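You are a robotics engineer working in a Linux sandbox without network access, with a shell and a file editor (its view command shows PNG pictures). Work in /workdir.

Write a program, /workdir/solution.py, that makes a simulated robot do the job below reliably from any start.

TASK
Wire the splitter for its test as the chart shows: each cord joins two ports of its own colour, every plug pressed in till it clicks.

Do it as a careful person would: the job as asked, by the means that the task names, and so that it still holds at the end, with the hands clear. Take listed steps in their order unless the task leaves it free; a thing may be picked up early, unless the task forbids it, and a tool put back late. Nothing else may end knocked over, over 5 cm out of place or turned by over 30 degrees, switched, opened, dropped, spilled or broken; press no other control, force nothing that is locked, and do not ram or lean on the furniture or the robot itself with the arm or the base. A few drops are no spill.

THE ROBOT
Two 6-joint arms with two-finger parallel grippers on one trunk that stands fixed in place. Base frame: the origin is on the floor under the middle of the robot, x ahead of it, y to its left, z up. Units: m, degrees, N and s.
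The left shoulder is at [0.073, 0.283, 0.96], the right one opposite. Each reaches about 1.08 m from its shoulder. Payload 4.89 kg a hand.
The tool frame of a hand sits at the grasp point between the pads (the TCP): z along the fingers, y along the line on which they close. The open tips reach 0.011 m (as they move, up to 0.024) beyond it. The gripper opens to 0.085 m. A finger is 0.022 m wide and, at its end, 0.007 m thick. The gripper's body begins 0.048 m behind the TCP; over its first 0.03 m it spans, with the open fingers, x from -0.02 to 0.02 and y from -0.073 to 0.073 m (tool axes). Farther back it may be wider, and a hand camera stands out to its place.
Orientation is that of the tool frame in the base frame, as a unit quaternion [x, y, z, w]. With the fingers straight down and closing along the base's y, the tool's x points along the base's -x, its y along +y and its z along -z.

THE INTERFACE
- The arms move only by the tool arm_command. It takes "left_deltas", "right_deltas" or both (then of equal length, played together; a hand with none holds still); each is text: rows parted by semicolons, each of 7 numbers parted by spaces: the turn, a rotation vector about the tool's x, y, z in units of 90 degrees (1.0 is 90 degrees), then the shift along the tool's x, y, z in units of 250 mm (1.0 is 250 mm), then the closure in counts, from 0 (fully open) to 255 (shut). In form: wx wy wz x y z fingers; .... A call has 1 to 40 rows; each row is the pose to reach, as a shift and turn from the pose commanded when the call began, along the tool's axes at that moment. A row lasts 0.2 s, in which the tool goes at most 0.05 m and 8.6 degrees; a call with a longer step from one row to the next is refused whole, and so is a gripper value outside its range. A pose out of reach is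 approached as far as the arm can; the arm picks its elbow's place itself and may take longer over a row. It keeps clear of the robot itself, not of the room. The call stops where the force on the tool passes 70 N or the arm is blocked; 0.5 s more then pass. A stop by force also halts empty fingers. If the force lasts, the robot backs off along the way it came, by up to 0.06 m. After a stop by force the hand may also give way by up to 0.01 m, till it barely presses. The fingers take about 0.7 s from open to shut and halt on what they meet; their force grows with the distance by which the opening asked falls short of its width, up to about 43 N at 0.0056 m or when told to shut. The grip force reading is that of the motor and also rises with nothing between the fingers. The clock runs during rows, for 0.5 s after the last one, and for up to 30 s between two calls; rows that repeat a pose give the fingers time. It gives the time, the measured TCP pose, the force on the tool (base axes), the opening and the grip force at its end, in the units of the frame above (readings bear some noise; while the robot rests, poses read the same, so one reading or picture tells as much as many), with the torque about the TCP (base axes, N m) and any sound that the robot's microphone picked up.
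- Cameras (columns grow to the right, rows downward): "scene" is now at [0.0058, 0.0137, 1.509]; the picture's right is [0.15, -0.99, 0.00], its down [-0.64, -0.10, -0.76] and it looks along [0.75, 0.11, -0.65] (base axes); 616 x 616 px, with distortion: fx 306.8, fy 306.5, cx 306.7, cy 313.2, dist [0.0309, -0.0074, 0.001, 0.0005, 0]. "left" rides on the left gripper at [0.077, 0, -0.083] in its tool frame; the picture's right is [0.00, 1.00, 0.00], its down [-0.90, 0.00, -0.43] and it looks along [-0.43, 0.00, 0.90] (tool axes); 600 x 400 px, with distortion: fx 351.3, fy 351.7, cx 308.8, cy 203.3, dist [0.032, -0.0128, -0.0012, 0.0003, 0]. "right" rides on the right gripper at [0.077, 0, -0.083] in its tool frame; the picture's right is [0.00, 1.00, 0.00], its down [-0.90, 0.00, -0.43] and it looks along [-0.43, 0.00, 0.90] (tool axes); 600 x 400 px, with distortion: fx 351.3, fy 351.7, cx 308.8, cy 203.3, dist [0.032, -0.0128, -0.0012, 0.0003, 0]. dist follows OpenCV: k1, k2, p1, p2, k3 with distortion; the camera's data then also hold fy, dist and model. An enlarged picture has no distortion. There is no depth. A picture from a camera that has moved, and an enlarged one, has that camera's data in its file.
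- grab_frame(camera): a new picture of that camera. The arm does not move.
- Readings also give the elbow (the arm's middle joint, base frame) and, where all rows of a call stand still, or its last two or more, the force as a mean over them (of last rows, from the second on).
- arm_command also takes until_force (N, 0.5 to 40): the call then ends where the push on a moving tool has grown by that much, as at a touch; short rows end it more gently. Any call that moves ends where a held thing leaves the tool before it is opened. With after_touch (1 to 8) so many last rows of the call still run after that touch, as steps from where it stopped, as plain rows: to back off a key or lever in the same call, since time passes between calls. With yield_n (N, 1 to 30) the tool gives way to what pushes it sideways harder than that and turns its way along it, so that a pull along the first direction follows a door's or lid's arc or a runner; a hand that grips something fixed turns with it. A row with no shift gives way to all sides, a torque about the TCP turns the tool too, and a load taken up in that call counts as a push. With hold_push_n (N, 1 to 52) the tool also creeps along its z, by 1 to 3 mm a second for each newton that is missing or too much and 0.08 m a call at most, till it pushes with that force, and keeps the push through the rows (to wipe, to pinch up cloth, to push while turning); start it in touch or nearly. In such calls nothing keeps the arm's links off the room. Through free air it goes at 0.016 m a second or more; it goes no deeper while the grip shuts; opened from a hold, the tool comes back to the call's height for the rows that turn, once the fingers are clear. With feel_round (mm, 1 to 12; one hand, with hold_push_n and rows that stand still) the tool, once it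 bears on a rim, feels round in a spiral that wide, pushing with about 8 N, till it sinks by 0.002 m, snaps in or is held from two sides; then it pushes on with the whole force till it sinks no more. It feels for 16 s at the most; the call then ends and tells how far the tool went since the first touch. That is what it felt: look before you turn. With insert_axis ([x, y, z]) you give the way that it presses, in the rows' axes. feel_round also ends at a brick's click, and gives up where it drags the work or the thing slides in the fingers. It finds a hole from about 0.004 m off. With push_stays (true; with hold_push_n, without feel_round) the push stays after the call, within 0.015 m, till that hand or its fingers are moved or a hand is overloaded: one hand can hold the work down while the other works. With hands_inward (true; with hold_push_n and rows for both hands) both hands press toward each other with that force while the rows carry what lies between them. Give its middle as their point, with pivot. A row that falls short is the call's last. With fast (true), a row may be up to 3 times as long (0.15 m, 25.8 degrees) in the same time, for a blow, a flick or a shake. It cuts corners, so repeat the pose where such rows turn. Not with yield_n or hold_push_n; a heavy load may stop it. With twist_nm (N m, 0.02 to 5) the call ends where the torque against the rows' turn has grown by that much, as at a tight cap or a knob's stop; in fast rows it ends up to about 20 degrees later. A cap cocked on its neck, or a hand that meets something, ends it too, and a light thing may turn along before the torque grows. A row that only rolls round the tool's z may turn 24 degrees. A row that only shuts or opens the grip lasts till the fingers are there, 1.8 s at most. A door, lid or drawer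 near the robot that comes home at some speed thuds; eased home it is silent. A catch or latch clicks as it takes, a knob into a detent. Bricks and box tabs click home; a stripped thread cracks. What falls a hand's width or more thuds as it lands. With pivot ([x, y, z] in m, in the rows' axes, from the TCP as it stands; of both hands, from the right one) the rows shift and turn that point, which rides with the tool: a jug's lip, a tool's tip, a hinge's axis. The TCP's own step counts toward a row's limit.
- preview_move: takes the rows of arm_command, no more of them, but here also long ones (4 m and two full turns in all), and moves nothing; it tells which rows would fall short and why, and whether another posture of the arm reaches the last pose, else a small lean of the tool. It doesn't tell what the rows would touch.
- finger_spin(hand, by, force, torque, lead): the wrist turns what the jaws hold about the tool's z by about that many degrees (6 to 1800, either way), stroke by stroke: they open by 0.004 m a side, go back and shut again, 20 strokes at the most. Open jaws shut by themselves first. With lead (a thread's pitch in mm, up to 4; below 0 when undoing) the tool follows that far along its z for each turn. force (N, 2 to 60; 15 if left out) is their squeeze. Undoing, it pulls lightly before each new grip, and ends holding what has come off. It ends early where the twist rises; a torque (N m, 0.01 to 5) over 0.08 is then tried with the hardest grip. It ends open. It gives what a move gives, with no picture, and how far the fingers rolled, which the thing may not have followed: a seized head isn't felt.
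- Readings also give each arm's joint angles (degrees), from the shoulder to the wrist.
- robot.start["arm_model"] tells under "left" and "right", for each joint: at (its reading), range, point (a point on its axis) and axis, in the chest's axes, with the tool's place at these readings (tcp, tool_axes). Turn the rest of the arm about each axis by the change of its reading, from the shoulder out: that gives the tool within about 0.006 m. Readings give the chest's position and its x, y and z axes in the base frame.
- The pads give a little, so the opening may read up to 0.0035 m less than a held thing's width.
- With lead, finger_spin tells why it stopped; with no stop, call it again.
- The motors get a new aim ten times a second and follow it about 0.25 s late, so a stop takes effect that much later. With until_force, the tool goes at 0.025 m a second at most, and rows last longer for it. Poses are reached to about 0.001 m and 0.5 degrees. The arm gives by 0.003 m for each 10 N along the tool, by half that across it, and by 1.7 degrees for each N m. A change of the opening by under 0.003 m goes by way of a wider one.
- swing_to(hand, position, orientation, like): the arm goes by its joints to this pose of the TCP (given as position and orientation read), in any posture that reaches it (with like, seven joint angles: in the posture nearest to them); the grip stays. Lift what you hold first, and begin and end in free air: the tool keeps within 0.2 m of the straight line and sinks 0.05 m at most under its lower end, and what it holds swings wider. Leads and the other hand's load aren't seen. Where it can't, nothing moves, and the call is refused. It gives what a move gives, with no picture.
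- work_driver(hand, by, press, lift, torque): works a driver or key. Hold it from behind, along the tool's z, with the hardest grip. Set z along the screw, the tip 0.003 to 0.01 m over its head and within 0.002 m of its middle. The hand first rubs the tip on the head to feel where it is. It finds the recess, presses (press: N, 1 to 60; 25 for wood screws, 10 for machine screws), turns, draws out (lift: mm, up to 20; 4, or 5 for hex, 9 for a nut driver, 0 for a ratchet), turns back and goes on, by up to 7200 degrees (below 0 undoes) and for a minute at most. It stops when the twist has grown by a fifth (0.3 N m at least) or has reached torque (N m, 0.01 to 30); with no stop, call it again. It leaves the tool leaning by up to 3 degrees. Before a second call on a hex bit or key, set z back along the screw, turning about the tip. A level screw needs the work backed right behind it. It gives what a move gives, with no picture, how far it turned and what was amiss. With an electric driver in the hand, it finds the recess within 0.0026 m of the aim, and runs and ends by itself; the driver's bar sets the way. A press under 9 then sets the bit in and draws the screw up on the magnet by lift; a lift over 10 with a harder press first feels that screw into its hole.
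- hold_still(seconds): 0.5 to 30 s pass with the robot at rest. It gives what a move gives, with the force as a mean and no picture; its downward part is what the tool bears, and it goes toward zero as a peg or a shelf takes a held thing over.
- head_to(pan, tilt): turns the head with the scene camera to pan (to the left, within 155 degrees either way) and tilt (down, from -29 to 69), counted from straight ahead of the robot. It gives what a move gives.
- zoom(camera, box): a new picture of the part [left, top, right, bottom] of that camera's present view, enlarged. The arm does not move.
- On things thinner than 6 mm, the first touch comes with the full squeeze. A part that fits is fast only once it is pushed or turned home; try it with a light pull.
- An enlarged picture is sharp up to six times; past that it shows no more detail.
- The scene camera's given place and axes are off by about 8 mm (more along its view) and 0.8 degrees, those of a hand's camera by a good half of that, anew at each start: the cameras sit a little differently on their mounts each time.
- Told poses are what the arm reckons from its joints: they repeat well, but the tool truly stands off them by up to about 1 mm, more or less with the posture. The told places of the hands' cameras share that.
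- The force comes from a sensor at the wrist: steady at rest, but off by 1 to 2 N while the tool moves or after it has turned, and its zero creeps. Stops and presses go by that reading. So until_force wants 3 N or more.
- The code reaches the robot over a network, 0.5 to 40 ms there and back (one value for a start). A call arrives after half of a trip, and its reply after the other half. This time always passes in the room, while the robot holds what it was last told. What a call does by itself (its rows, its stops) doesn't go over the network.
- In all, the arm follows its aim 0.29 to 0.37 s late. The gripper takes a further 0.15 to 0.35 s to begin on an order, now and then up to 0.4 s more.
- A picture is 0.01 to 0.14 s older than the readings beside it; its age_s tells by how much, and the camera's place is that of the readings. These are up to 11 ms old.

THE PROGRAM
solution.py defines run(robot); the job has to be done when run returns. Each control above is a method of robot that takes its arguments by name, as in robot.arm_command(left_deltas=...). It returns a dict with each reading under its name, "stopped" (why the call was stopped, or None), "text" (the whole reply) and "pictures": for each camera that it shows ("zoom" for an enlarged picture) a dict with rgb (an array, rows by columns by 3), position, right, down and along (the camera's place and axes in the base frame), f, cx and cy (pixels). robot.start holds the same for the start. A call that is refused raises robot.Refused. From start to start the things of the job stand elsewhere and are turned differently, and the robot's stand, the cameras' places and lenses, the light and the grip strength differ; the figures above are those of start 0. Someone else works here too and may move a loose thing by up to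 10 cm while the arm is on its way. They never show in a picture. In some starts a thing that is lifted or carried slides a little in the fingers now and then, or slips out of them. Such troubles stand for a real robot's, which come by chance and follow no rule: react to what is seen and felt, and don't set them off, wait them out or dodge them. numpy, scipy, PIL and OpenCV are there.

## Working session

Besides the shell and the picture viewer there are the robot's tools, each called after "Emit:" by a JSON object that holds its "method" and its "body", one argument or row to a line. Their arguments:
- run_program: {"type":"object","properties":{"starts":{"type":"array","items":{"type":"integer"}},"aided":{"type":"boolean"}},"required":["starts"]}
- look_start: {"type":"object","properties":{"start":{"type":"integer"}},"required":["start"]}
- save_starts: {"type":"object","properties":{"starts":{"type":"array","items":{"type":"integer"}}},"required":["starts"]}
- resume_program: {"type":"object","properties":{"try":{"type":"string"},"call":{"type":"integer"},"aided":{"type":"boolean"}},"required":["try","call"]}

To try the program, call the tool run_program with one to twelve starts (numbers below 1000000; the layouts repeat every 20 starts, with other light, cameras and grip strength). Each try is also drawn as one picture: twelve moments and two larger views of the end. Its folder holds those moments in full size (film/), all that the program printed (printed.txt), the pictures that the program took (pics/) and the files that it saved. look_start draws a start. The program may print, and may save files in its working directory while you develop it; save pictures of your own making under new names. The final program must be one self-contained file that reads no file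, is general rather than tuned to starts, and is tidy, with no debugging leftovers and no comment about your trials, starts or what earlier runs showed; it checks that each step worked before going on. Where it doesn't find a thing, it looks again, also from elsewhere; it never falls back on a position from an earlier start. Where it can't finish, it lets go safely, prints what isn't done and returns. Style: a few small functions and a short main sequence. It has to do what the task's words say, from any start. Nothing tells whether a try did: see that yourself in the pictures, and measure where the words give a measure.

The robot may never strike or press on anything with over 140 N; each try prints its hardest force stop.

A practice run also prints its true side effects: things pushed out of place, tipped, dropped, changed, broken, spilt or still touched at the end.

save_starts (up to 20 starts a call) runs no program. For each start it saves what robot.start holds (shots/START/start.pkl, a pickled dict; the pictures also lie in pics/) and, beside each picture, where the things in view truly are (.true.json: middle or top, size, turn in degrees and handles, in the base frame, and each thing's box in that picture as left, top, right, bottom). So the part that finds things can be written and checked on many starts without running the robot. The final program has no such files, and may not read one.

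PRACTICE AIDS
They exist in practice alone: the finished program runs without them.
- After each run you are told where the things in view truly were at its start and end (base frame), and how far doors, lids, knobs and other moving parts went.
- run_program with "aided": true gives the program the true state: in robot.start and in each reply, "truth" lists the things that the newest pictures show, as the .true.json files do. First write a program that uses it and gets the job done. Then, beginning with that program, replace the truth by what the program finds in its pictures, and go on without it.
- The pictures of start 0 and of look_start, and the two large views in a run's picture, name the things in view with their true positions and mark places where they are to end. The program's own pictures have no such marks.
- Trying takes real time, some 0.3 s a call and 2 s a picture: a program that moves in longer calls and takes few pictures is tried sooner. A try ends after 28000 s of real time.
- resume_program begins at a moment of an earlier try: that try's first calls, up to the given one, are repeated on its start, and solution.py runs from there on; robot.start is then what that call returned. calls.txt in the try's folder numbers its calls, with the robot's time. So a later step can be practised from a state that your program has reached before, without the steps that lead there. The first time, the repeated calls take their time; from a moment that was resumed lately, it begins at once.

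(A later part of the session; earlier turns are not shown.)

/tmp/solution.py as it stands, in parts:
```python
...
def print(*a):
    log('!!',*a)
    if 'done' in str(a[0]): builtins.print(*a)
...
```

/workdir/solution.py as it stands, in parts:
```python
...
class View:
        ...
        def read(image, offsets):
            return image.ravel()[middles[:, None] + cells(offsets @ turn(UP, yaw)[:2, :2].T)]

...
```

View /tmp/m.png

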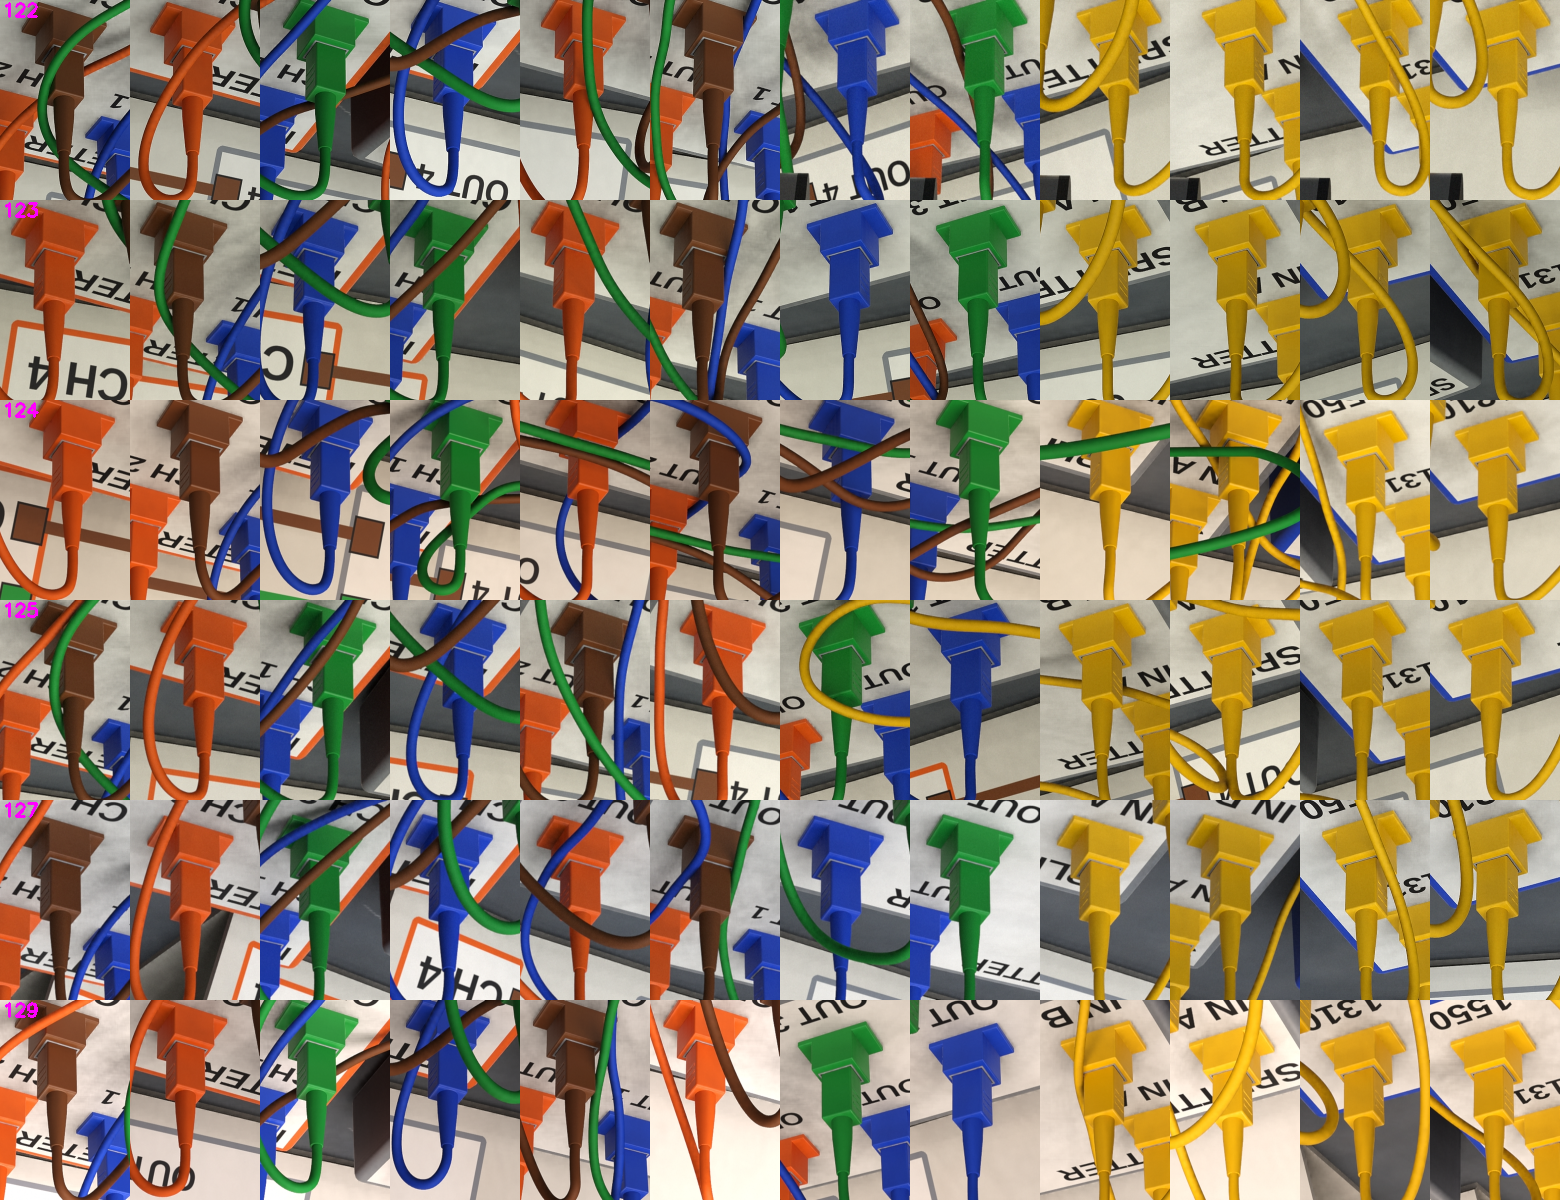

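View /tmp/m2.png

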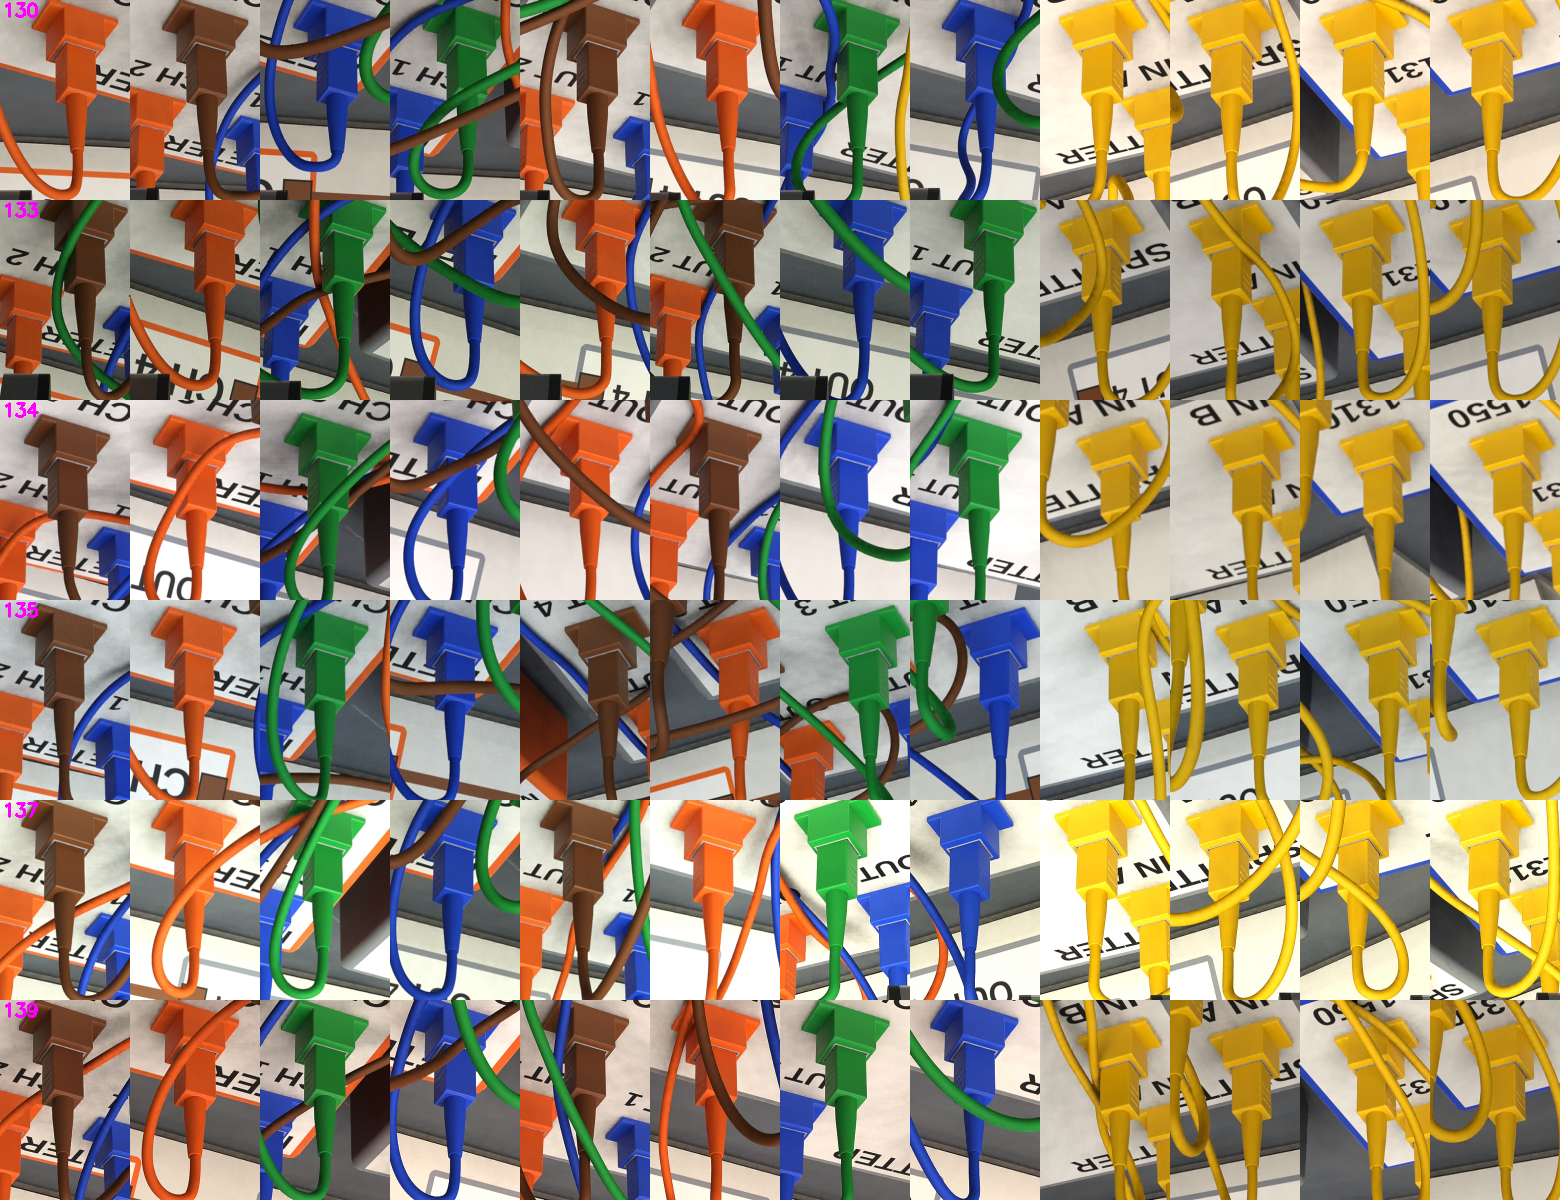

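```bash
cd /workdir && cmp solution.py dev/solution_v10.py && echo "identical to v10" ; python3 -c "import ast;ast.parse(open('solution.py').read());print('parses')"; wc -l solution.py; echo '--- file I/O / debug / truth:'; grep -nE "open\(|pickle|imwrite|imread|np\.(save|load)|truth|DEBUG" solution.py || echo none; echo '--- chart:'; grep -niE "chart" solution.py
```

```text
identical to v10
parses
1555 solution.py
--- file I/O / debug / truth:
none
--- chart:
621:CHART = [("1310", "IN A"), ("CH 1", "OUT 1"), ("CH 2", "OUT 2"), ("CH 4", "OUT 4"), ("CH 3", "OUT 3"), ("1550", "IN B")]
622:OTHER_END = {a: b for ends in CHART for a, b in (ends, ends[::-1])}
671:        self.grey, self.boxes, self.chart = {}, {}, None
774:    """Least distance of an arm from the boxes, their ports and plugs, the chart and (the fingers aside) the table."""
782:    chart = cell.chart + 0.15 * (balls[:, 2] - TABLE_Z) - balls[:, 0] - balls[:, 3]
783:    return min(boxes, gap(balls, np.array(posts)), chart.min(), (arm[:, 2] - arm[:, 3]).min() - TABLE_Z)
847:        cell.chart = np.median([pose[0, 3] for pose in cell.boxes.values()]) + 0.073
1534:    """Goes through the chart once and seats what is missing."""
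1535:    for name in itertools.chain(*CHART):
```

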